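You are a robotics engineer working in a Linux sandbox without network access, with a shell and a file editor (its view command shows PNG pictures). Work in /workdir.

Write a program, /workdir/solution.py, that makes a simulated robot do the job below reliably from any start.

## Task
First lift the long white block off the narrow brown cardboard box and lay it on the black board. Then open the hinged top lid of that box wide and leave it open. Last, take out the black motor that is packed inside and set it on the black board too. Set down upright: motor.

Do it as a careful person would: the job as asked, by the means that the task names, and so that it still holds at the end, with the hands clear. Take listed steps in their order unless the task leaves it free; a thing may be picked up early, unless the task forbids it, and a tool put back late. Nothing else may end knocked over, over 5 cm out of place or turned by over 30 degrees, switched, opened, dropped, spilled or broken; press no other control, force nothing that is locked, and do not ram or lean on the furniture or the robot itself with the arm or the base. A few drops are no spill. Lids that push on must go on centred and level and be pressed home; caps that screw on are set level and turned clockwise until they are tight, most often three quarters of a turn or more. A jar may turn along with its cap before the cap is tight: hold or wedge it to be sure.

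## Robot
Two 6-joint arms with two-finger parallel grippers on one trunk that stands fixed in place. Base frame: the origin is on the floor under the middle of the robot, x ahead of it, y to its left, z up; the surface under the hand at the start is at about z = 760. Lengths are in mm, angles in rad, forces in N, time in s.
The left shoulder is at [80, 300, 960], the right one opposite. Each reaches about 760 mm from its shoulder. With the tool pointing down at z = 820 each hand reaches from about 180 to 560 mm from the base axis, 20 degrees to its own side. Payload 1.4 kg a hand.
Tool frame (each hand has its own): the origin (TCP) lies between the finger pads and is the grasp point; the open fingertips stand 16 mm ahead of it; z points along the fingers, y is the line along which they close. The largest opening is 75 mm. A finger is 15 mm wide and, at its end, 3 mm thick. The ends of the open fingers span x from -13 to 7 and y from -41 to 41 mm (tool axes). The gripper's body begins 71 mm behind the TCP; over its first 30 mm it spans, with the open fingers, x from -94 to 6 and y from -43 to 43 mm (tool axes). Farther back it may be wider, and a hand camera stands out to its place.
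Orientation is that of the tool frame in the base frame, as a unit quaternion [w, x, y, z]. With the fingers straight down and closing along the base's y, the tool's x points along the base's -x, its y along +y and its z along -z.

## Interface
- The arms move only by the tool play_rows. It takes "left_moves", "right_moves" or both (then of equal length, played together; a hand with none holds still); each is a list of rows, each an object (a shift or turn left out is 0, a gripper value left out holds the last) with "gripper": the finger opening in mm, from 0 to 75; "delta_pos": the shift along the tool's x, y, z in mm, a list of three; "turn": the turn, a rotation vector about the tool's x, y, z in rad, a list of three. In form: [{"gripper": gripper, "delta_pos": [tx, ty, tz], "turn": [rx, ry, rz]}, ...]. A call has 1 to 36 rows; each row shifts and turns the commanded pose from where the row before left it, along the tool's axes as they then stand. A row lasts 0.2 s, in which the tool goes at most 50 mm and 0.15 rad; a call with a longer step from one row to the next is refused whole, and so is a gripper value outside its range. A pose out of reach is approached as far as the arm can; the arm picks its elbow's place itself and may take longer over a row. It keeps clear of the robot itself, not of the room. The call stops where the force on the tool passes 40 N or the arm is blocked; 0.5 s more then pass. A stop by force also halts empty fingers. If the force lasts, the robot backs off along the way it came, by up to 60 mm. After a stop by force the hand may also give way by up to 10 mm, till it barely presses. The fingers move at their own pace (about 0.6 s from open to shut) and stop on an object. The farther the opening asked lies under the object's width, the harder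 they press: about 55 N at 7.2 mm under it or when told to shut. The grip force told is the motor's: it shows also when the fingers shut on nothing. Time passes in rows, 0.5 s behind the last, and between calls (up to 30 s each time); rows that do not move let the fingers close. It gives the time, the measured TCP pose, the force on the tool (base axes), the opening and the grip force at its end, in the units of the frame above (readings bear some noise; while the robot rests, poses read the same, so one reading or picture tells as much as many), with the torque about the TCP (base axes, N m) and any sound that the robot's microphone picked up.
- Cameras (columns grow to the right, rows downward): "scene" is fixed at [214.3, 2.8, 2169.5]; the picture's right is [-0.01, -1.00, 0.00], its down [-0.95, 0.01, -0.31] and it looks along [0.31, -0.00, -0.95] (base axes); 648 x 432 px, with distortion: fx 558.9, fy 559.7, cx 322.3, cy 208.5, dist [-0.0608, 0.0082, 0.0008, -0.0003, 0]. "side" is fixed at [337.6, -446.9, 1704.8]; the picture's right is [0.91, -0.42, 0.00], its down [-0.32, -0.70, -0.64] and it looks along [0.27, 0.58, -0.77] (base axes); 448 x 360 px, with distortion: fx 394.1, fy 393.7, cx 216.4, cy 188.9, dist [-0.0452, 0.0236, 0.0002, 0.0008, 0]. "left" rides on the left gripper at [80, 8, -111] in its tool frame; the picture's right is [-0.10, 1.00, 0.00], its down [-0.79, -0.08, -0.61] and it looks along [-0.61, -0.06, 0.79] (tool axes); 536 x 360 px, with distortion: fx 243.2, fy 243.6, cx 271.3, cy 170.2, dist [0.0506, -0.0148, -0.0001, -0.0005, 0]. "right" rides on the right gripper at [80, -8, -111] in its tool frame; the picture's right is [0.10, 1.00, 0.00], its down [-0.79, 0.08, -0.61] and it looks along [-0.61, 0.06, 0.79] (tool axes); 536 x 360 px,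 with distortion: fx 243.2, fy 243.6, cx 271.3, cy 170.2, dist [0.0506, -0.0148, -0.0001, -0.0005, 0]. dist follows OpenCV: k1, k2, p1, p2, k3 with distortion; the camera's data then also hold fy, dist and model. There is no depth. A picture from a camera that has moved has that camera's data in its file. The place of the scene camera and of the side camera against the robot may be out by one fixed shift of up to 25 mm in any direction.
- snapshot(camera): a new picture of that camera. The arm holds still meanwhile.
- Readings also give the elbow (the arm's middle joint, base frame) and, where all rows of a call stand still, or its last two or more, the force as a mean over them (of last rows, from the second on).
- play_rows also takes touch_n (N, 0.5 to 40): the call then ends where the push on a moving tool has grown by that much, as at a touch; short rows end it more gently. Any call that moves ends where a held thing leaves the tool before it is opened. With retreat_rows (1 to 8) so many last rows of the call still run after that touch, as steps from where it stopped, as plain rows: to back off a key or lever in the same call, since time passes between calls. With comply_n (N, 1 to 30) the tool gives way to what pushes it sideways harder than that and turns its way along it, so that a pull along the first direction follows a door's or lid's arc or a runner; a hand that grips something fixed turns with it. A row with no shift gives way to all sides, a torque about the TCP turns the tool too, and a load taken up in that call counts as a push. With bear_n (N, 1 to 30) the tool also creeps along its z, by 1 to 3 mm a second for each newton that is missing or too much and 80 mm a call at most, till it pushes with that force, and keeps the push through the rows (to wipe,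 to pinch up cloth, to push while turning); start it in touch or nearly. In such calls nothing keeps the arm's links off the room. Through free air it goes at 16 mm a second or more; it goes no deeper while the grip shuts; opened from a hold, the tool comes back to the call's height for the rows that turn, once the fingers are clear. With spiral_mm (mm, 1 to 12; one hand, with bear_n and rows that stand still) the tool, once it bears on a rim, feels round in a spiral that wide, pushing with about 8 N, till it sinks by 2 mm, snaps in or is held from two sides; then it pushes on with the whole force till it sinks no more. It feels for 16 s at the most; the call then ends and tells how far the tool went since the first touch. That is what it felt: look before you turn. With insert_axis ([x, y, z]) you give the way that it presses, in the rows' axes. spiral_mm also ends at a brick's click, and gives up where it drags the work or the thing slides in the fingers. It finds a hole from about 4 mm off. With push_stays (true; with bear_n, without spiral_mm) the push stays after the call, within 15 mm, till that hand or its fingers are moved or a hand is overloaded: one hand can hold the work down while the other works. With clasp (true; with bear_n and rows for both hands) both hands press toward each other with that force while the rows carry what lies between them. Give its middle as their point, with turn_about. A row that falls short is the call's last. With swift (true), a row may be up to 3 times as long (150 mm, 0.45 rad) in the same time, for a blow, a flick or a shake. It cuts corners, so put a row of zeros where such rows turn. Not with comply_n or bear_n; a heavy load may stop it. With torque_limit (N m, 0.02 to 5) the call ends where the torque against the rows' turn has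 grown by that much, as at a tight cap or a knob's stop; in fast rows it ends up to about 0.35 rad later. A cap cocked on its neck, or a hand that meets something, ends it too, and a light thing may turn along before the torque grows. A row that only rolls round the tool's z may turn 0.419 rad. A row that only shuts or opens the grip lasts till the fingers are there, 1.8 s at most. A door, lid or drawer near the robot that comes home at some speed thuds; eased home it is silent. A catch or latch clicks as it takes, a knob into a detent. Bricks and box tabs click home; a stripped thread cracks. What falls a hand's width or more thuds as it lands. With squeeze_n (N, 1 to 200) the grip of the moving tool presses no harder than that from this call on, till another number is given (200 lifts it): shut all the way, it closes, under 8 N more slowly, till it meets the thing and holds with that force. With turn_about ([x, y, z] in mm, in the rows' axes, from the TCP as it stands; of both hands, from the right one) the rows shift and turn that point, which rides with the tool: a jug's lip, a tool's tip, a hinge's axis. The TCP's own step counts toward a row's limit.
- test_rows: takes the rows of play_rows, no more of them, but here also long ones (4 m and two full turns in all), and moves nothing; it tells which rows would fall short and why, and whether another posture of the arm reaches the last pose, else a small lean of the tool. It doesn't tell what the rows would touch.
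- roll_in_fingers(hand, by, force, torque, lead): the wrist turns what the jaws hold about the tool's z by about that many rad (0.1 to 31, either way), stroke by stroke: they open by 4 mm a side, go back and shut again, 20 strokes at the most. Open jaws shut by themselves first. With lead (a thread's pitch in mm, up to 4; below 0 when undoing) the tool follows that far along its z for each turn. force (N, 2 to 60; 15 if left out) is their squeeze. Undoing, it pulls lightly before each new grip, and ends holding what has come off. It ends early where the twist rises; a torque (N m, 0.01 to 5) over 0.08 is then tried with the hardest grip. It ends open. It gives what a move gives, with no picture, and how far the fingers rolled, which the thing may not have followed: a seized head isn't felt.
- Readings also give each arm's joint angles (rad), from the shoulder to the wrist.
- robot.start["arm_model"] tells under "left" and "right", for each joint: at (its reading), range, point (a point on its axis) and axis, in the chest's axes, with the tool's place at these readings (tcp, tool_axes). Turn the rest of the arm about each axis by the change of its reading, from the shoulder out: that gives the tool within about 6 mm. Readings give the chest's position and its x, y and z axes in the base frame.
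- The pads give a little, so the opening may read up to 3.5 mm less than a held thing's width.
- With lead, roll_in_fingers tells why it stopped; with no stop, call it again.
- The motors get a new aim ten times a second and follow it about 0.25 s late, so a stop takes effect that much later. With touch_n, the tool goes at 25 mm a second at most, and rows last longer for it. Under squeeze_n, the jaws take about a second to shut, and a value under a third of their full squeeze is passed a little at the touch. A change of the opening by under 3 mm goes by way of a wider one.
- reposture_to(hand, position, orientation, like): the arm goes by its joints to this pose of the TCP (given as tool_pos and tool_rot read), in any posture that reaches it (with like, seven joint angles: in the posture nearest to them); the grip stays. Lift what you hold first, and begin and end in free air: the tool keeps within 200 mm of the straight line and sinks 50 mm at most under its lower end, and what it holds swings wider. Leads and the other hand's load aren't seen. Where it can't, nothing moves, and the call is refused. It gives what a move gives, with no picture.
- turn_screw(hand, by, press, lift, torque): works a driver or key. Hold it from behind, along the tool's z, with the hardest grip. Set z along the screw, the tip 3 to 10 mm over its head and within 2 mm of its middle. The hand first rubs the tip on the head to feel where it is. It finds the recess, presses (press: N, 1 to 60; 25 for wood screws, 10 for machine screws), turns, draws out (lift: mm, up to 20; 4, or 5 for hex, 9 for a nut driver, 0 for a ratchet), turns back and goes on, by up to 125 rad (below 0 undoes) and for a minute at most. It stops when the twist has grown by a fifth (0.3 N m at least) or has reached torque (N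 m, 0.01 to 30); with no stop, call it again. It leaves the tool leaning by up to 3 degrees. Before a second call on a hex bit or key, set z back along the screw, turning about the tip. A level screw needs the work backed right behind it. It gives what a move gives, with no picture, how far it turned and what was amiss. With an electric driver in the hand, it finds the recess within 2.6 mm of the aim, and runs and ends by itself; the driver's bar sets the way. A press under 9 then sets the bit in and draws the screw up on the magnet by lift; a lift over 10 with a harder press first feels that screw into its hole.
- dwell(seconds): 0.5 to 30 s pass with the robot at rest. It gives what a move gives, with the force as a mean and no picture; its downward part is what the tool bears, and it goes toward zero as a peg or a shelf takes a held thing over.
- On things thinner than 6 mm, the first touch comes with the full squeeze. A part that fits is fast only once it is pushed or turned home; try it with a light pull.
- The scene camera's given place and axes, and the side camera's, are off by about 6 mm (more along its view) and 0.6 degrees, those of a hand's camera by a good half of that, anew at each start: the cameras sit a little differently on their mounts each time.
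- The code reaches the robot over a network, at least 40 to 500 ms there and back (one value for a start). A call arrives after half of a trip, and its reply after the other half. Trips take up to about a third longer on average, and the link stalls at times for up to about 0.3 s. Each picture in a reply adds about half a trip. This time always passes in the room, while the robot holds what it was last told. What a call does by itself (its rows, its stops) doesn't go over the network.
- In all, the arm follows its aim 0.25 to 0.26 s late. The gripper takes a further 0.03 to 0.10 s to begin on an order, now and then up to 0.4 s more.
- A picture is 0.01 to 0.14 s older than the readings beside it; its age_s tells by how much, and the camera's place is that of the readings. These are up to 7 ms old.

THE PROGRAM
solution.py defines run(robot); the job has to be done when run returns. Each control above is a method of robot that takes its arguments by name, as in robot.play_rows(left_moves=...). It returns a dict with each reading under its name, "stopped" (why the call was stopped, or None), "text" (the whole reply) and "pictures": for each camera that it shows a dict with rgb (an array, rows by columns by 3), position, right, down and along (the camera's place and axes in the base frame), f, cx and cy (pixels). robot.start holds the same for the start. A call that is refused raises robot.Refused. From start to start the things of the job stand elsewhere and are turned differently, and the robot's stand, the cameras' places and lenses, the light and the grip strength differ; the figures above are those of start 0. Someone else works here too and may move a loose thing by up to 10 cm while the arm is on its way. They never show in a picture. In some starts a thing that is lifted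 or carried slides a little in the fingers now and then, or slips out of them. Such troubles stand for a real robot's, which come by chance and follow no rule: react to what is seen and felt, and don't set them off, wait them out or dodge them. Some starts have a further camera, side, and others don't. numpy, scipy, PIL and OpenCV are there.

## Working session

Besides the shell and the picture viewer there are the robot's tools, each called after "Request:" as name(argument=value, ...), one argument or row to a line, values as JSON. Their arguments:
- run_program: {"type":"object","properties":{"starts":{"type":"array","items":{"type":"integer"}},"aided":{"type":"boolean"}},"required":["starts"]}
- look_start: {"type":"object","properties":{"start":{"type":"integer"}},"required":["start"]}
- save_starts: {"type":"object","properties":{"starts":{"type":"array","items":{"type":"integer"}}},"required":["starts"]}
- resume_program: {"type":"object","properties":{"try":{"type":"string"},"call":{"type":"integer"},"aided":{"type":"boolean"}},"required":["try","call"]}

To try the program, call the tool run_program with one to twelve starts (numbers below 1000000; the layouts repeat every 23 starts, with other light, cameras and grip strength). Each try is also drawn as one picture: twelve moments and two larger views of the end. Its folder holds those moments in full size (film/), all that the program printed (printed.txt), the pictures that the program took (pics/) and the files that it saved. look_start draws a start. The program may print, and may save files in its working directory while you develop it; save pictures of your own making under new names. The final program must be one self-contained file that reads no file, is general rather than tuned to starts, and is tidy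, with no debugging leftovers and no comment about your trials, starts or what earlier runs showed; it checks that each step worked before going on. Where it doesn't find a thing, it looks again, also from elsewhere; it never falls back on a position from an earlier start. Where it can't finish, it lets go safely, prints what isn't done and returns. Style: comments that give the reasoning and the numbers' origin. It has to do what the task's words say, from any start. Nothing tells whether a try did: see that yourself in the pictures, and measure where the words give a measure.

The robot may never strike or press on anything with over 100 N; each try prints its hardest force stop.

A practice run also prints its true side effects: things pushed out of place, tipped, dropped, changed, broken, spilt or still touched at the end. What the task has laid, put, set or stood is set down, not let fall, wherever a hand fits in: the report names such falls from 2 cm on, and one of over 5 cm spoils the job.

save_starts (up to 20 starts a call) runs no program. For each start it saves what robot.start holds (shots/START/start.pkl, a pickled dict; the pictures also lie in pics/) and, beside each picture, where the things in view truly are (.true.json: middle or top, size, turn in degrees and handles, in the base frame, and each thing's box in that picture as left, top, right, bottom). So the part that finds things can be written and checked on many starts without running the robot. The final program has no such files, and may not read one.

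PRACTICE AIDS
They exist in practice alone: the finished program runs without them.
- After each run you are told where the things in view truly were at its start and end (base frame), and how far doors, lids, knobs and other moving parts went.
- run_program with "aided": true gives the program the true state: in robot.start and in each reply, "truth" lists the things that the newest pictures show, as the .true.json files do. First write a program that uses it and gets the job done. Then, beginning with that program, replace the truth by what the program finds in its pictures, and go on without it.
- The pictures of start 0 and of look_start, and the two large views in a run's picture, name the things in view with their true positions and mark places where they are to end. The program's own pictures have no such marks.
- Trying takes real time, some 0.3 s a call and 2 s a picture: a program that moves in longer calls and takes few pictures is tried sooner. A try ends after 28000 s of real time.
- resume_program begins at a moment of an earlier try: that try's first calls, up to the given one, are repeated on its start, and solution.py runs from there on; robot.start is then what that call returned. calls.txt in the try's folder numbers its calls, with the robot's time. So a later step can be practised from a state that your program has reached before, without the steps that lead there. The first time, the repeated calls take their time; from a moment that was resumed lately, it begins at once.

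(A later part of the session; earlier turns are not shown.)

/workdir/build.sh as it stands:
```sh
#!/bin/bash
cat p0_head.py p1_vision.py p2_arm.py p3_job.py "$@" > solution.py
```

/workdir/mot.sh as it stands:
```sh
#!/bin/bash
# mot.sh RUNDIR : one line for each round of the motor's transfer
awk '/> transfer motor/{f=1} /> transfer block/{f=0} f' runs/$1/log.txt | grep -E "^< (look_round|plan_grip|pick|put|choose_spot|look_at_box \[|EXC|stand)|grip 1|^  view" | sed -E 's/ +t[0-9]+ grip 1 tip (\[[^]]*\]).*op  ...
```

Request:
run_program(
  starts=[1008,1003,1007,1009,1010,1011,1012,1013],
)

```text
start 1008: the program ran to its end; ended at 512 s after 346 calls; force stops 1, the hardest at 40 N; side effects: none; picture: runs/044_start1008/film.png
truly, at the start (base frame, mm): white block middle [604.0, 214.0, 883.0]; black board middle [584.0, -26.0, 768.0], turned -92.0 degrees; cardboard box lid middle [588.0, 210.0, 874.0], turned to -0.0 degrees (shut 0.0, open 150.0); yellow sticky flag middle [524.0, -268.0, 760.0], turned 138.0 degrees; eraser middle [450.0, -470.0, 766.0], turned -110.0 degrees; small screwdriver middle [563.0, -344.0, 767.0], turned -53.0 degrees; cardboard box middle [591.0, 210.0, 816.0], turned 90.0 degrees; flat usb plug middle [466.0, 506.0, 764.0], turned -5.0 degrees; usb lead middle [616.0, 354.0, 764.0]; sticky note pad middle [610.0, -389.0, 769.0], turned -70.0 degrees; driver bit middle [629.0, -348.0, 763.0], turned -88.0 degrees; data plug middle [562.0, 506.0, 764.0], turned 30.0 degrees; yellow pencil middle [664.0, -376.0, 764.0], turned -92.0 degrees; marker pen middle [460.0, -600.0, 769.0], turned -78.0 degrees; yellow sticky flag middle [485.0, -2.0, 777.0], turned 85.0 degrees; yellow sticky flag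 middle [549.0, -19.0, 779.0], turned 178.0 degrees
truly, at the end (base frame, mm): white block middle [579.0, 38.0, 785.0]; black board middle [584.0, -27.0, 768.0], turned -92.0 degrees; cardboard box lid middle [769.0, 210.0, 933.0], turned to 144.8 degrees (shut 0.0, open 150.0); long stepper motor middle [566.0, 109.0, 810.0], turned 171.0 degrees; eraser middle [450.0, -470.0, 766.0], turned -110.0 degrees; marker pen middle [460.0, -600.0, 769.0], turned -78.0 degrees; cardboard box middle [589.0, 211.0, 816.0], turned 90.0 degrees; flat usb plug middle [466.0, 506.0, 764.0], turned -5.0 degrees; usb lead middle [616.0, 354.0, 764.0]; data plug middle [562.0, 506.0, 764.0], turned 30.0 degrees; sponge middle [470.0, -770.0, 776.0]; yellow sticky flag middle [485.0, -2.0, 777.0], turned 85.0 degrees; sticky note pad middle [610.0, -389.0, 769.0], turned -70.0 degrees; small screwdriver middle [563.0, -344.0, 767.0], turned -53.0 degrees; yellow sticky flag middle [524.0, -268.0, 760.0], turned 138.0 degrees; aa battery middle [650.0, -598.0, 767.0], turned 0.0 degrees
truly, parts that move: cardboard box lid turns from 0 (shut) to 150 (open) degrees: -0 at the start, -0 to 144.8 on the way, 144.8 at the end; jog button slides from 0 (shut) to 3 (open) mm: -0 at the start, -0 to -0 on the way, -0 at the end; red stop knob slides from 0 (shut) to 7 (open) mm: 0 at the start, 0 to 0 on the way, 0 at the end; self test button slides from 0 (shut) to 2 (open) mm: -0 at the start, -0 to -0 on the way, -0 at the end; home button slides from 0 (shut) to 2 (open) mm: -0 at the start, -0 to -0 on the way, -0 at the end; control box power switch turns from -9 (shut) to 9 (open) degrees: 9 at the start, 9 to 9 on the way, 9 at the end; clear button slides from 0 (shut) to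 2 (open) mm: -0 at the start, -0 to -0 on the way, -0 at the end
lay down 0 x -75 33 [554.6 -82.  826.1]

start 1003: the program ran to its end; ended at 455 s after 363 calls; force stops 0; side effects: none; picture: runs/044_start1003/film.png
truly, at the start (base frame, mm): white block middle [590.0, 160.0, 883.0]; black board middle [453.0, -123.0, 768.0], turned 177.0 degrees; cardboard box lid middle [588.0, 160.0, 874.0], turned to -0.0 degrees (shut 0.0, open 150.0); yellow sticky flag middle [524.0, -318.0, 760.0], turned 138.0 degrees; flat usb plug middle [466.0, 456.0, 764.0], turned -5.0 degrees; small screwdriver middle [563.0, -394.0, 767.0], turned -53.0 degrees; yellow sticky flag middle [462.0, -89.0, 779.0], turned 88.0 degrees; usb lead middle [616.0, 304.0, 764.0]; cardboard box middle [591.0, 160.0, 816.0], turned 90.0 degrees; eraser middle [450.0, -520.0, 766.0], turned -110.0 degrees; data plug middle [562.0, 456.0, 764.0], turned 30.0 degrees; driver bit middle [629.0, -398.0, 763.0], turned -88.0 degrees; sticky note pad middle [610.0, -439.0, 769.0], turned -70.0 degrees; yellow sticky flag middle [479.0, -24.0, 777.0], turned -5.0 degrees; yellow pencil middle [664.0, -426.0, 764.0], turned -92.0 degrees; data lead middle [717.0, 243.0, 766.0]
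truly, at the end (base frame, mm): white block middle [374.0, -119.0, 785.0]; black board middle [453.0, -123.0, 768.0], turned 177.0 degrees; cardboard box lid middle [760.0, 163.0, 939.0], turned to 140.3 degrees (shut 0.0, open 150.0); long stepper motor middle [529.0, -21.0, 810.0], turned 0.0 degrees; eraser middle [450.0, -520.0, 766.0], turned -110.0 degrees; flat usb plug middle [466.0, 456.0, 764.0], turned -5.0 degrees; marker pen middle [460.0, -650.0, 769.0], turned -78.0 degrees; cardboard box middle [585.0, 162.0, 816.0], turned 90.0 degrees; data plug middle [562.0, 456.0, 764.0], turned 30.0 degrees; usb lead middle [616.0, 304.0, 764.0]; yellow sticky flag middle [524.0, -318.0, 760.0], turned 138.0 degrees; small screwdriver middle [563.0, -394.0, 767.0], turned -53.0 degrees; sticky note pad middle [610.0, -439.0, 769.0], turned -70.0 degrees; yellow sticky flag middle [479.0, -24.0, 777.0], turned -5.0 degrees; driver bit middle [629.0, -398.0, 763.0], turned -88.0 degrees; yellow jar lid middle [711.0, -494.0, 844.0], turned -90.0 degrees
truly, parts that move: cardboard box lid turns from 0 (shut) to 150 (open) degrees: -0 at the start, -0 to 140.3 on the way, 140.3 at the end; jog button slides from 0 (shut) to 3 (open) mm: -0 at the start, -0 to -0 on the way, -0 at the end; red stop knob slides from 0 (shut) to 7 (open) mm: 0 at the start, 0 to 0 on the way, 0 at the end; self test button slides from 0 (shut) to 2 (open) mm: -0 at the start, -0 to -0 on the way, -0 at the end; home button slides from 0 (shut) to 2 (open) mm: -0 at the start, -0 to -0 on the way, -0 at the end; control box power switch turns from -9 (shut) to 9 (open) degrees: 9 at the start, 9 to 9 on the way, 9 at the end; clear button slides from 0 (shut) to 2 (open) mm: -0 at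 the start, -0 to -0 on the way, -0 at the end
lay down -30 x 75 33 [417.9 -25.9 815.2]

start 1007: the program ran to its end; ended at 211 s after 186 calls; force stops 0; side effects: none; picture: runs/044_start1007/film.png
truly, at the start (base frame, mm): white block middle [564.0, 228.0, 883.0]; black board middle [473.0, -71.0, 768.0], turned 175.0 degrees; cardboard box lid middle [588.0, 210.0, 874.0], turned to -0.0 degrees (shut 0.0, open 150.0); yellow sticky flag middle [524.0, -268.0, 760.0], turned 138.0 degrees; eraser middle [450.0, -470.0, 766.0], turned -110.0 degrees; small screwdriver middle [563.0, -344.0, 767.0], turned -53.0 degrees; cardboard box middle [591.0, 210.0, 816.0], turned 90.0 degrees; flat usb plug middle [466.0, 506.0, 764.0], turned -5.0 degrees; usb lead middle [616.0, 354.0, 764.0]; sticky note pad middle [610.0, -389.0, 769.0], turned -70.0 degrees; driver bit middle [629.0, -348.0, 763.0], turned -88.0 degrees; data plug middle [562.0, 506.0, 764.0], turned 30.0 degrees; yellow pencil middle [664.0, -376.0, 764.0], turned -92.0 degrees; yellow sticky flag middle [483.0, -37.0, 779.0], turned 86.0 degrees; yellow sticky flag middle [502.0, 27.0, 777.0], turned -7.0 degrees; marker pen middle [460.0, -600.0, 769.0], turned -78.0 degrees
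truly, at the end (base frame, mm): white block middle [403.0, 29.0, 785.0]; black board middle [473.0, -71.0, 768.0], turned 175.0 degrees; cardboard box lid middle [771.0, 209.0, 934.0], turned to 143.6 degrees (shut 0.0, open 150.0); long stepper motor middle [591.0, 4.0, 810.0], turned 65.0 degrees; eraser middle [450.0, -470.0, 766.0], turned -110.0 degrees; marker pen middle [460.0, -600.0, 769.0], turned -78.0 degrees; cardboard box middle [591.0, 210.0, 816.0], turned 90.0 degrees; flat usb plug middle [466.0, 506.0, 764.0], turned -5.0 degrees; usb lead middle [616.0, 354.0, 764.0]; data plug middle [562.0, 506.0, 764.0], turned 30.0 degrees; yellow sticky flag middle [502.0, 27.0, 777.0], turned -7.0 degrees; sponge middle [470.0, -770.0, 776.0]; sticky note pad middle [610.0, -389.0, 769.0], turned -70.0 degrees; small screwdriver middle [563.0, -344.0, 767.0], turned -53.0 degrees; yellow sticky flag middle [483.0, -37.0, 779.0], turned 86.0 degrees; yellow sticky flag middle [524.0, -268.0, 760.0], turned 138.0 degrees
truly, parts that move: cardboard box lid turns from 0 (shut) to 150 (open) degrees: -0 at the start, -0 to 143.6 on the way, 143.6 at the end; jog button slides from 0 (shut) to 3 (open) mm: -0 at the start, -0 to -0 on the way, -0 at the end; red stop knob slides from 0 (shut) to 7 (open) mm: 0 at the start, 0 to 0 on the way, 0 at the end; self test button slides from 0 (shut) to 2 (open) mm: -0 at the start, -0 to -0 on the way, -0 at the end; control box power switch turns from -9 (shut) to 9 (open) degrees: 9 at the start, 9 to 9 on the way, 9 at the end; home button slides from 0 (shut) to 2 (open) mm: -0 at the start, -0 to -0 on the way, -0 at the end; clear button slides from 0 (shut) to 2 (open) mm: -0 at the start, -0 to -0 on the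 way, -0 at the end
lay down -30 x 75 33 [580.8   4.2 820.8]

start 1009: the program ran to its end; ended at 238 s after 155 calls; force stops 0; side effects: boxed motor tipped; picture: runs/044_start1009/film.png
truly, at the start (base frame, mm): white block middle [613.0, 160.0, 883.0]; black board middle [547.0, -113.0, 768.0], turned 179.0 degrees; cardboard box lid middle [588.0, 160.0, 874.0], turned to -0.0 degrees (shut 0.0, open 150.0); yellow sticky flag middle [524.0, -318.0, 760.0], turned 138.0 degrees; flat usb plug middle [466.0, 456.0, 764.0], turned -5.0 degrees; small screwdriver middle [563.0, -394.0, 767.0], turned -53.0 degrees; usb lead middle [616.0, 304.0, 764.0]; cardboard box middle [591.0, 160.0, 816.0], turned 90.0 degrees; eraser middle [450.0, -520.0, 766.0], turned -110.0 degrees; data plug middle [562.0, 456.0, 764.0], turned 30.0 degrees; driver bit middle [629.0, -398.0, 763.0], turned -88.0 degrees; sticky note pad middle [610.0, -439.0, 769.0], turned -70.0 degrees; yellow sticky flag middle [554.0, -78.0, 779.0], turned 90.0 degrees; yellow pencil middle [664.0, -426.0, 764.0], turned -92.0 degrees; data lead middle [717.0, 243.0, 766.0]; yellow sticky flag middle [569.0, -14.0, 777.0], turned -3.0 degrees
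truly, at the end (base frame, mm): white block middle [477.0, -106.0, 785.0]; black board middle [547.0, -113.0, 768.0], turned 179.0 degrees; cardboard box lid middle [770.0, 160.0, 932.0], turned to 145.1 degrees (shut 0.0, open 150.0); long stepper motor middle [520.0, -174.0, 798.0], turned -93.0 degrees; eraser middle [450.0, -520.0, 766.0], turned -110.0 degrees; flat usb plug middle [466.0, 456.0, 764.0], turned -5.0 degrees; marker pen middle [460.0, -650.0, 769.0], turned -78.0 degrees; cardboard box middle [589.0, 161.0, 816.0], turned 90.0 degrees; usb lead middle [616.0, 304.0, 764.0]; data plug middle [562.0, 456.0, 764.0], turned 30.0 degrees; yellow sticky flag middle [524.0, -318.0, 760.0], turned 138.0 degrees; small screwdriver middle [563.0, -394.0, 767.0], turned -53.0 degrees; sticky note pad middle [610.0, -439.0, 769.0], turned -70.0 degrees; driver bit middle [629.0, -398.0, 763.0], turned -88.0 degrees; yellow jar lid middle [711.0, -494.0, 844.0], turned -90.0 degrees; data lead middle [717.0, 243.0, 766.0]
truly, parts that move: cardboard box lid turns from 0 (shut) to 150 (open) degrees: -0 at the start, -0 to 145.1 on the way, 145.1 at the end; jog button slides from 0 (shut) to 3 (open) mm: -0 at the start, -0 to -0 on the way, -0 at the end; red stop knob slides from 0 (shut) to 7 (open) mm: 0 at the start, 0 to 0 on the way, 0 at the end; control box power switch turns from -9 (shut) to 9 (open) degrees: 9 at the start, 9 to 9 on the way, 9 at the end; self test button slides from 0 (shut) to 2 (open) mm: -0 at the start, -0 to -0 on the way, -0 at the end; home button slides from 0 (shut) to 2 (open) mm: -0 at the start, -0 to -0 on the way, -0 at the end; clear button slides from 0 (shut) to 2 (open) mm: -0 at the start, -0 to -0 on the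 way, -0 at the end
lay down 0 x -75 33 [ 502.  -169.4  820.2]
Not done: the motor upright on the board (the motor was not found).

start 1010: the program ran to its end; ended at 231 s after 203 calls; force stops 0; side effects: none; picture: runs/044_start1010/film.png
truly, at the start (base frame, mm): white block middle [613.0, 160.0, 883.0]; black board middle [493.0, -116.0, 769.0], turned -98.0 degrees; cardboard box lid middle [588.0, 160.0, 874.0], turned to -0.0 degrees (shut 0.0, open 150.0); yellow sticky flag middle [524.0, -318.0, 760.0], turned 138.0 degrees; flat usb plug middle [466.0, 456.0, 764.0], turned -5.0 degrees; yellow sticky flag middle [460.0, -105.0, 779.0], turned 172.0 degrees; small screwdriver middle [563.0, -394.0, 767.0], turned -53.0 degrees; yellow sticky flag middle [397.0, -81.0, 777.0], turned 79.0 degrees; usb lead middle [616.0, 304.0, 764.0]; cardboard box middle [591.0, 160.0, 816.0], turned 90.0 degrees; data plug middle [562.0, 456.0, 764.0], turned 30.0 degrees; eraser middle [450.0, -520.0, 766.0], turned -110.0 degrees; driver bit middle [629.0, -398.0, 763.0], turned -88.0 degrees; sticky note pad middle [610.0, -439.0, 769.0], turned -70.0 degrees; yellow pencil middle [664.0, -426.0, 764.0], turned -92.0 degrees; data lead middle [717.0, 243.0, 766.0]
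truly, at the end (base frame, mm): white block middle [449.0, 8.0, 785.0]; black board middle [493.0, -116.0, 769.0], turned -98.0 degrees; cardboard box lid middle [769.0, 160.0, 935.0], turned to 143.0 degrees (shut 0.0, open 150.0); long stepper motor middle [492.0, -50.0, 811.0], turned 88.0 degrees; eraser middle [450.0, -520.0, 766.0], turned -110.0 degrees; marker pen middle [460.0, -650.0, 769.0], turned -78.0 degrees; cardboard box middle [590.0, 160.0, 816.0], turned 90.0 degrees; usb lead middle [616.0, 304.0, 764.0]; data plug middle [562.0, 456.0, 764.0], turned 30.0 degrees; yellow sticky flag middle [524.0, -318.0, 760.0], turned 138.0 degrees; small screwdriver middle [563.0, -394.0, 767.0], turned -53.0 degrees; sticky note pad middle [610.0, -439.0, 769.0], turned -70.0 degrees; driver bit middle [629.0, -398.0, 763.0], turned -88.0 degrees; yellow jar lid middle [711.0, -494.0, 844.0], turned -90.0 degrees; yellow pencil middle [664.0, -426.0, 764.0], turned -92.0 degrees; sponge middle [470.0, -820.0, 776.0]
truly, parts that move: cardboard box lid turns from 0 (shut) to 150 (open) degrees: -0 at the start, -0 to 143 on the way, 143 at the end; jog button slides from 0 (shut) to 3 (open) mm: -0 at the start, -0 to -0 on the way, -0 at the end; red stop knob slides from 0 (shut) to 7 (open) mm: 0 at the start, 0 to 0 on the way, 0 at the end; self test button slides from 0 (shut) to 2 (open) mm: -0 at the start, -0 to -0 on the way, -0 at the end; home button slides from 0 (shut) to 2 (open) mm: -0 at the start, -0 to -0 on the way, -0 at the end; control box power switch turns from -9 (shut) to 9 (open) degrees: 9 at the start, 9 to 9 on the way, 9 at the end; clear button slides from 0 (shut) to 2 (open) mm: -0 at the start, -0 to -0 on the way, -0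 at the end
lay down -30 x 75 33 [577.2 -10.  817.5]

start 1011: the program ran to its end; ended at 240 s after 160 calls; force stops 0; side effects: boxed motor tipped; picture: runs/044_start1011/film.png
truly, at the start (base frame, mm): white block middle [622.0, 146.0, 883.0]; black board middle [507.0, -84.0, 768.0], turned -1.0 degrees; cardboard box lid middle [588.0, 160.0, 874.0], turned to -0.0 degrees (shut 0.0, open 150.0); yellow sticky flag middle [524.0, -318.0, 760.0], turned 138.0 degrees; yellow sticky flag middle [484.0, -183.0, 777.0], turned 176.0 degrees; flat usb plug middle [466.0, 456.0, 764.0], turned -5.0 degrees; yellow sticky flag middle [500.0, -119.0, 779.0], turned -91.0 degrees; small screwdriver middle [563.0, -394.0, 767.0], turned -53.0 degrees; usb lead middle [616.0, 304.0, 764.0]; eraser middle [450.0, -520.0, 766.0], turned -110.0 degrees; cardboard box middle [591.0, 160.0, 816.0], turned 90.0 degrees; data plug middle [562.0, 456.0, 764.0], turned 30.0 degrees; driver bit middle [629.0, -398.0, 763.0], turned -88.0 degrees; sticky note pad middle [610.0, -439.0, 769.0], turned -70.0 degrees; yellow pencil middle [664.0, -426.0, 764.0], turned -92.0 degrees; data lead middle [717.0, 243.0, 766.0]
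truly, at the end (base frame, mm): white block middle [440.0, 1.0, 785.0]; black board middle [507.0, -84.0, 768.0], turned -1.0 degrees; cardboard box lid middle [775.0, 160.0, 926.0], turned to 149.3 degrees (shut 0.0, open 150.0); long stepper motor middle [583.0, -126.0, 798.0], turned -98.0 degrees; eraser middle [450.0, -520.0, 766.0], turned -110.0 degrees; flat usb plug middle [466.0, 456.0, 764.0], turned -5.0 degrees; marker pen middle [460.0, -650.0, 769.0], turned -78.0 degrees; cardboard box middle [590.0, 160.0, 816.0], turned 90.0 degrees; data plug middle [562.0, 456.0, 764.0], turned 30.0 degrees; usb lead middle [616.0, 304.0, 764.0]; yellow sticky flag middle [524.0, -318.0, 760.0], turned 138.0 degrees; sticky note pad middle [610.0, -439.0, 769.0], turned -70.0 degrees; small screwdriver middle [563.0, -394.0, 767.0], turned -53.0 degrees; driver bit middle [629.0, -398.0, 763.0], turned -88.0 degrees; yellow jar lid middle [711.0, -494.0, 844.0], turned -90.0 degrees; sponge middle [470.0, -820.0, 776.0]
truly, parts that move: cardboard box lid turns from 0 (shut) to 150 (open) degrees: -0 at the start, -0 to 149.3 on the way, 149.3 at the end; jog button slides from 0 (shut) to 3 (open) mm: -0 at the start, -0 to -0 on the way, -0 at the end; red stop knob slides from 0 (shut) to 7 (open) mm: 0 at the start, 0 to 0 on the way, 0 at the end; self test button slides from 0 (shut) to 2 (open) mm: -0 at the start, -0 to -0 on the way, -0 at the end; control box power switch turns from -9 (shut) to 9 (open) degrees: 9 at the start, 9 to 9 on the way, 9 at the end; home button slides from 0 (shut) to 2 (open) mm: -0 at the start, -0 to -0 on the way, -0 at the end; clear button slides from 0 (shut) to 2 (open) mm: -0 at the start, -0 to -0 on the way,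 -0 at the end
lay down 0 x -75 33 [ 569.3 -119.3  815.8]
Not done: the motor upright on the board (the motor was not found).

start 1012: the program ran to its end; ended at 246 s after 170 calls; force stops 0; side effects: boxed motor tipped; picture: runs/044_start1012/film.png
truly, at the start (base frame, mm): white block middle [592.0, 156.0, 883.0]; black board middle [515.0, -78.0, 768.0], turned -170.0 degrees; cardboard box lid middle [588.0, 160.0, 874.0], turned to -0.0 degrees (shut 0.0, open 150.0); yellow sticky flag middle [524.0, -318.0, 760.0], turned 138.0 degrees; flat usb plug middle [466.0, 456.0, 764.0], turned -5.0 degrees; small screwdriver middle [563.0, -394.0, 767.0], turned -53.0 degrees; usb lead middle [616.0, 304.0, 764.0]; cardboard box middle [591.0, 160.0, 816.0], turned 90.0 degrees; eraser middle [450.0, -520.0, 766.0], turned -110.0 degrees; data plug middle [562.0, 456.0, 764.0], turned 30.0 degrees; driver bit middle [629.0, -398.0, 763.0], turned -88.0 degrees; sticky note pad middle [610.0, -439.0, 769.0], turned -70.0 degrees; yellow sticky flag middle [513.0, -42.0, 779.0], turned 101.0 degrees; yellow pencil middle [664.0, -426.0, 764.0], turned -92.0 degrees; yellow sticky flag middle [518.0, 24.0, 777.0], turned 8.0 degrees; data lead middle [717.0, 243.0, 766.0]
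truly, at the end (base frame, mm): white block middle [445.0, -86.0, 785.0]; black board middle [515.0, -78.0, 768.0], turned -170.0 degrees; cardboard box lid middle [771.0, 158.0, 925.0], turned to 150.0 degrees (shut 0.0, open 150.0); long stepper motor middle [627.0, -137.0, 798.0], turned -96.0 degrees; eraser middle [450.0, -520.0, 766.0], turned -110.0 degrees; flat usb plug middle [466.0, 456.0, 764.0], turned -5.0 degrees; marker pen middle [460.0, -650.0, 769.0], turned -78.0 degrees; cardboard box middle [585.0, 165.0, 816.0], turned 88.0 degrees; usb lead middle [616.0, 304.0, 764.0]; data plug middle [562.0, 456.0, 764.0], turned 30.0 degrees; yellow sticky flag middle [524.0, -318.0, 760.0], turned 138.0 degrees; yellow sticky flag middle [518.0, 24.0, 777.0], turned 8.0 degrees; sticky note pad middle [610.0, -439.0, 769.0], turned -70.0 degrees; small screwdriver middle [563.0, -394.0, 767.0], turned -53.0 degrees; driver bit middle [629.0, -398.0, 763.0], turned -88.0 degrees; sponge middle [470.0, -820.0, 776.0]
truly, parts that move: cardboard box lid turns from 0 (shut) to 150 (open) degrees: -0 at the start, -0 to 150 on the way, 150 at the end; jog button slides from 0 (shut) to 3 (open) mm: -0 at the start, -0 to -0 on the way, -0 at the end; red stop knob slides from 0 (shut) to 7 (open) mm: 0 at the start, 0 to 0 on the way, 0 at the end; control box power switch turns from -9 (shut) to 9 (open) degrees: 9 at the start, 9 to 9 on the way, 9 at the end; home button slides from 0 (shut) to 2 (open) mm: -0 at the start, -0 to -0 on the way, -0 at the end; clear button slides from 0 (shut) to 2 (open) mm: -0 at the start, -0 to -0 on the way, -0 at the end; self test button slides from 0 (shut) to 2 (open) mm: -0 at the start, -0 to -0 on the way,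 -0 at the end
lay down 0 x -75 33 [ 607.8 -114.5  819.4]
Not done: the motor upright on the board (the motor was not found).

start 1013: the program ran to its end; ended at 457 s after 344 calls; force stops 0; side effects: none; picture: runs/044_start1013/film.png
truly, at the start (base frame, mm): white block middle [613.0, 160.0, 883.0]; black board middle [492.0, -98.0, 768.0], turned -96.0 degrees; cardboard box lid middle [588.0, 160.0, 874.0], turned to -0.0 degrees (shut 0.0, open 150.0); yellow sticky flag middle [524.0, -318.0, 760.0], turned 138.0 degrees; flat usb plug middle [466.0, 456.0, 764.0], turned -5.0 degrees; small screwdriver middle [563.0, -394.0, 767.0], turned -53.0 degrees; yellow sticky flag middle [459.0, -87.0, 779.0], turned 174.0 degrees; usb lead middle [616.0, 304.0, 764.0]; cardboard box middle [591.0, 160.0, 816.0], turned 90.0 degrees; eraser middle [450.0, -520.0, 766.0], turned -110.0 degrees; data plug middle [562.0, 456.0, 764.0], turned 30.0 degrees; yellow sticky flag middle [395.0, -66.0, 777.0], turned 81.0 degrees; driver bit middle [629.0, -398.0, 763.0], turned -88.0 degrees; sticky note pad middle [610.0, -439.0, 769.0], turned -70.0 degrees; yellow pencil middle [664.0, -426.0, 764.0], turned -92.0 degrees; data lead middle [717.0, 243.0, 766.0]
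truly, at the end (base frame, mm): white block middle [458.0, 27.0, 785.0]; black board middle [492.0, -98.0, 768.0], turned -96.0 degrees; cardboard box lid middle [768.0, 161.0, 937.0], turned to 142.0 degrees (shut 0.0, open 150.0); long stepper motor middle [429.0, -162.0, 810.0], turned 30.0 degrees; eraser middle [450.0, -520.0, 766.0], turned -110.0 degrees; flat usb plug middle [466.0, 456.0, 764.0], turned -5.0 degrees; marker pen middle [460.0, -650.0, 769.0], turned -78.0 degrees; cardboard box middle [590.0, 160.0, 816.0], turned 90.0 degrees; data plug middle [562.0, 456.0, 764.0], turned 30.0 degrees; usb lead middle [616.0, 304.0, 764.0]; yellow sticky flag middle [524.0, -318.0, 760.0], turned 138.0 degrees; small screwdriver middle [563.0, -394.0, 767.0], turned -53.0 degrees; sticky note pad middle [610.0, -439.0, 769.0], turned -70.0 degrees; driver bit middle [629.0, -398.0, 763.0], turned -88.0 degrees; yellow jar lid middle [711.0, -494.0, 844.0], turned -90.0 degrees; yellow pencil middle [664.0, -426.0, 764.0], turned -92.0 degrees
truly, parts that move: cardboard box lid turns from 0 (shut) to 150 (open) degrees: -0 at the start, -0 to 142 on the way, 142 at the end; jog button slides from 0 (shut) to 3 (open) mm: -0 at the start, -0 to -0 on the way, -0 at the end; red stop knob slides from 0 (shut) to 7 (open) mm: 0 at the start, 0 to 0 on the way, 0 at the end; self test button slides from 0 (shut) to 2 (open) mm: -0 at the start, -0 to -0 on the way, -0 at the end; control box power switch turns from -9 (shut) to 9 (open) degrees: 9 at the start, 9 to 9 on the way, 9 at the end; home button slides from 0 (shut) to 2 (open) mm: -0 at the start, -0 to -0 on the way, -0 at the end; clear button slides from 0 (shut) to 2 (open) mm: -0 at the start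, -0 to -0 on the way, -0 at the end
lay down -60 x 75 33 [572.4  10.6 821.7]
```

```bash
cd /workdir; grep -n -B6 -A3 -i "force\|blocked" runs/044_start1008/log.txt | cut -c1-170 | head -30; ./mot.sh 044_start1008; ./build.sh dbg.py
```

```text
385-     fit ['MOTOR_SIDE'] W [ 556.9 -121.5  799.9  -85.7] [-0.1 -0. ] 0.89 38
386-   t234 mv 5 tip [ 554.1 -122.6  905.5] aim [ 552.9 -121.8  894.9] lean 42 bend 6 F [-5  6  0] op 74.9  
387-  view 40 
388-     fit ['MOTOR_SIDE']  [ 554.4 -121.7  799.   -85.3] [-0.  0.] 0.03 40
389-     fit ['MOTOR_SIDE'] W [ 573.1 -144.1  808.4  -86.8] [-0.1 -0. ] 0.55 40
390-< pick False
391:   t236 grip 1 tip [526.7 -93.  818.9] aim None lean 33 bend 14 F [-6  7 -7] op 74.9 stopped in row 1 (left hand): the force on the tool passed its limit at 40 N (the
392-   t237 mv 4 tip [516.1 -85.1 881.6] aim [508.3 -77.5 853.9] lean 36 bend 33 F [ 12 -14   0] op 74.9  
393-> look_at_box motor
394-   t238 mv 2 tip [509.2 -80.5 943.7] aim [507.  -77.3 933. ] lean 38 bend 29 F [-2  3 -2] op 74.9  
v19
B [589 205 772 -89] (42, 42, 67) 14 P head 1 lean 23 roll 0 14 v20 v21 v22 v23 v24 g4 pick True S [558 87 788 0] v25 v26 g30 put False g30 v27 v28 v29 v30 v31
R [ 552 -105 800 -85] (47, 42, 42) 20 P head 5 lean 44 roll -6 75 v32 v33 pick False g74 v34 v35 v36 v37 v38
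R [549 -99 792 -85] (47, 42, 42) 20 P head 4 lean 41 roll -6 75 v39 v40 pick False g74 v41 v42 v43 v44 v45
R [ 542 -100 802 -86] (47, 42, 42) 20 P head 4 lean 41 roll -6 75 v46 v47 pick False g74 v48 v49 v50 v51 v52
R [ 561 -109 798 -86 ] (47, 42, 42) 20 P head 4 lean 41 roll -12 75 v53 v54 v55 v56 v57 v58 v59 g48 pick True S [449 70 804 25] v60 S [474 -36 796 25] v61 S [533 -62 791 14] v62 g75 put True v63
R [535 -62 794 -75] (47, 42, 42) 20 P head -76 lean 35 roll 0 75 v64 v65 pick False g75 v66 v67 v68 v69
R [535 -62 795 -75] (47, 42, 42) 20 P head -76 lean 35 roll 0 75 v70 v71 v72 v73 v74 v75 g41 pick True S [ 505 -146 791 -47] v76 S [ 534 -147 799 -47] v77 v78 g74 put True v79
R [ 519 -152 796 -46 ] (47, 42, 42) 20 P head -46 lean 32 roll 0 20 v80 v81 v82 v83 v84 v85 g4 g4 stand_up None pick True S [ 424 -115 802 0] v86 S [543 97 797 0] v87 v88 g29 put True v89
R [555 99 791 -7] (42, 42, 67) 24
```

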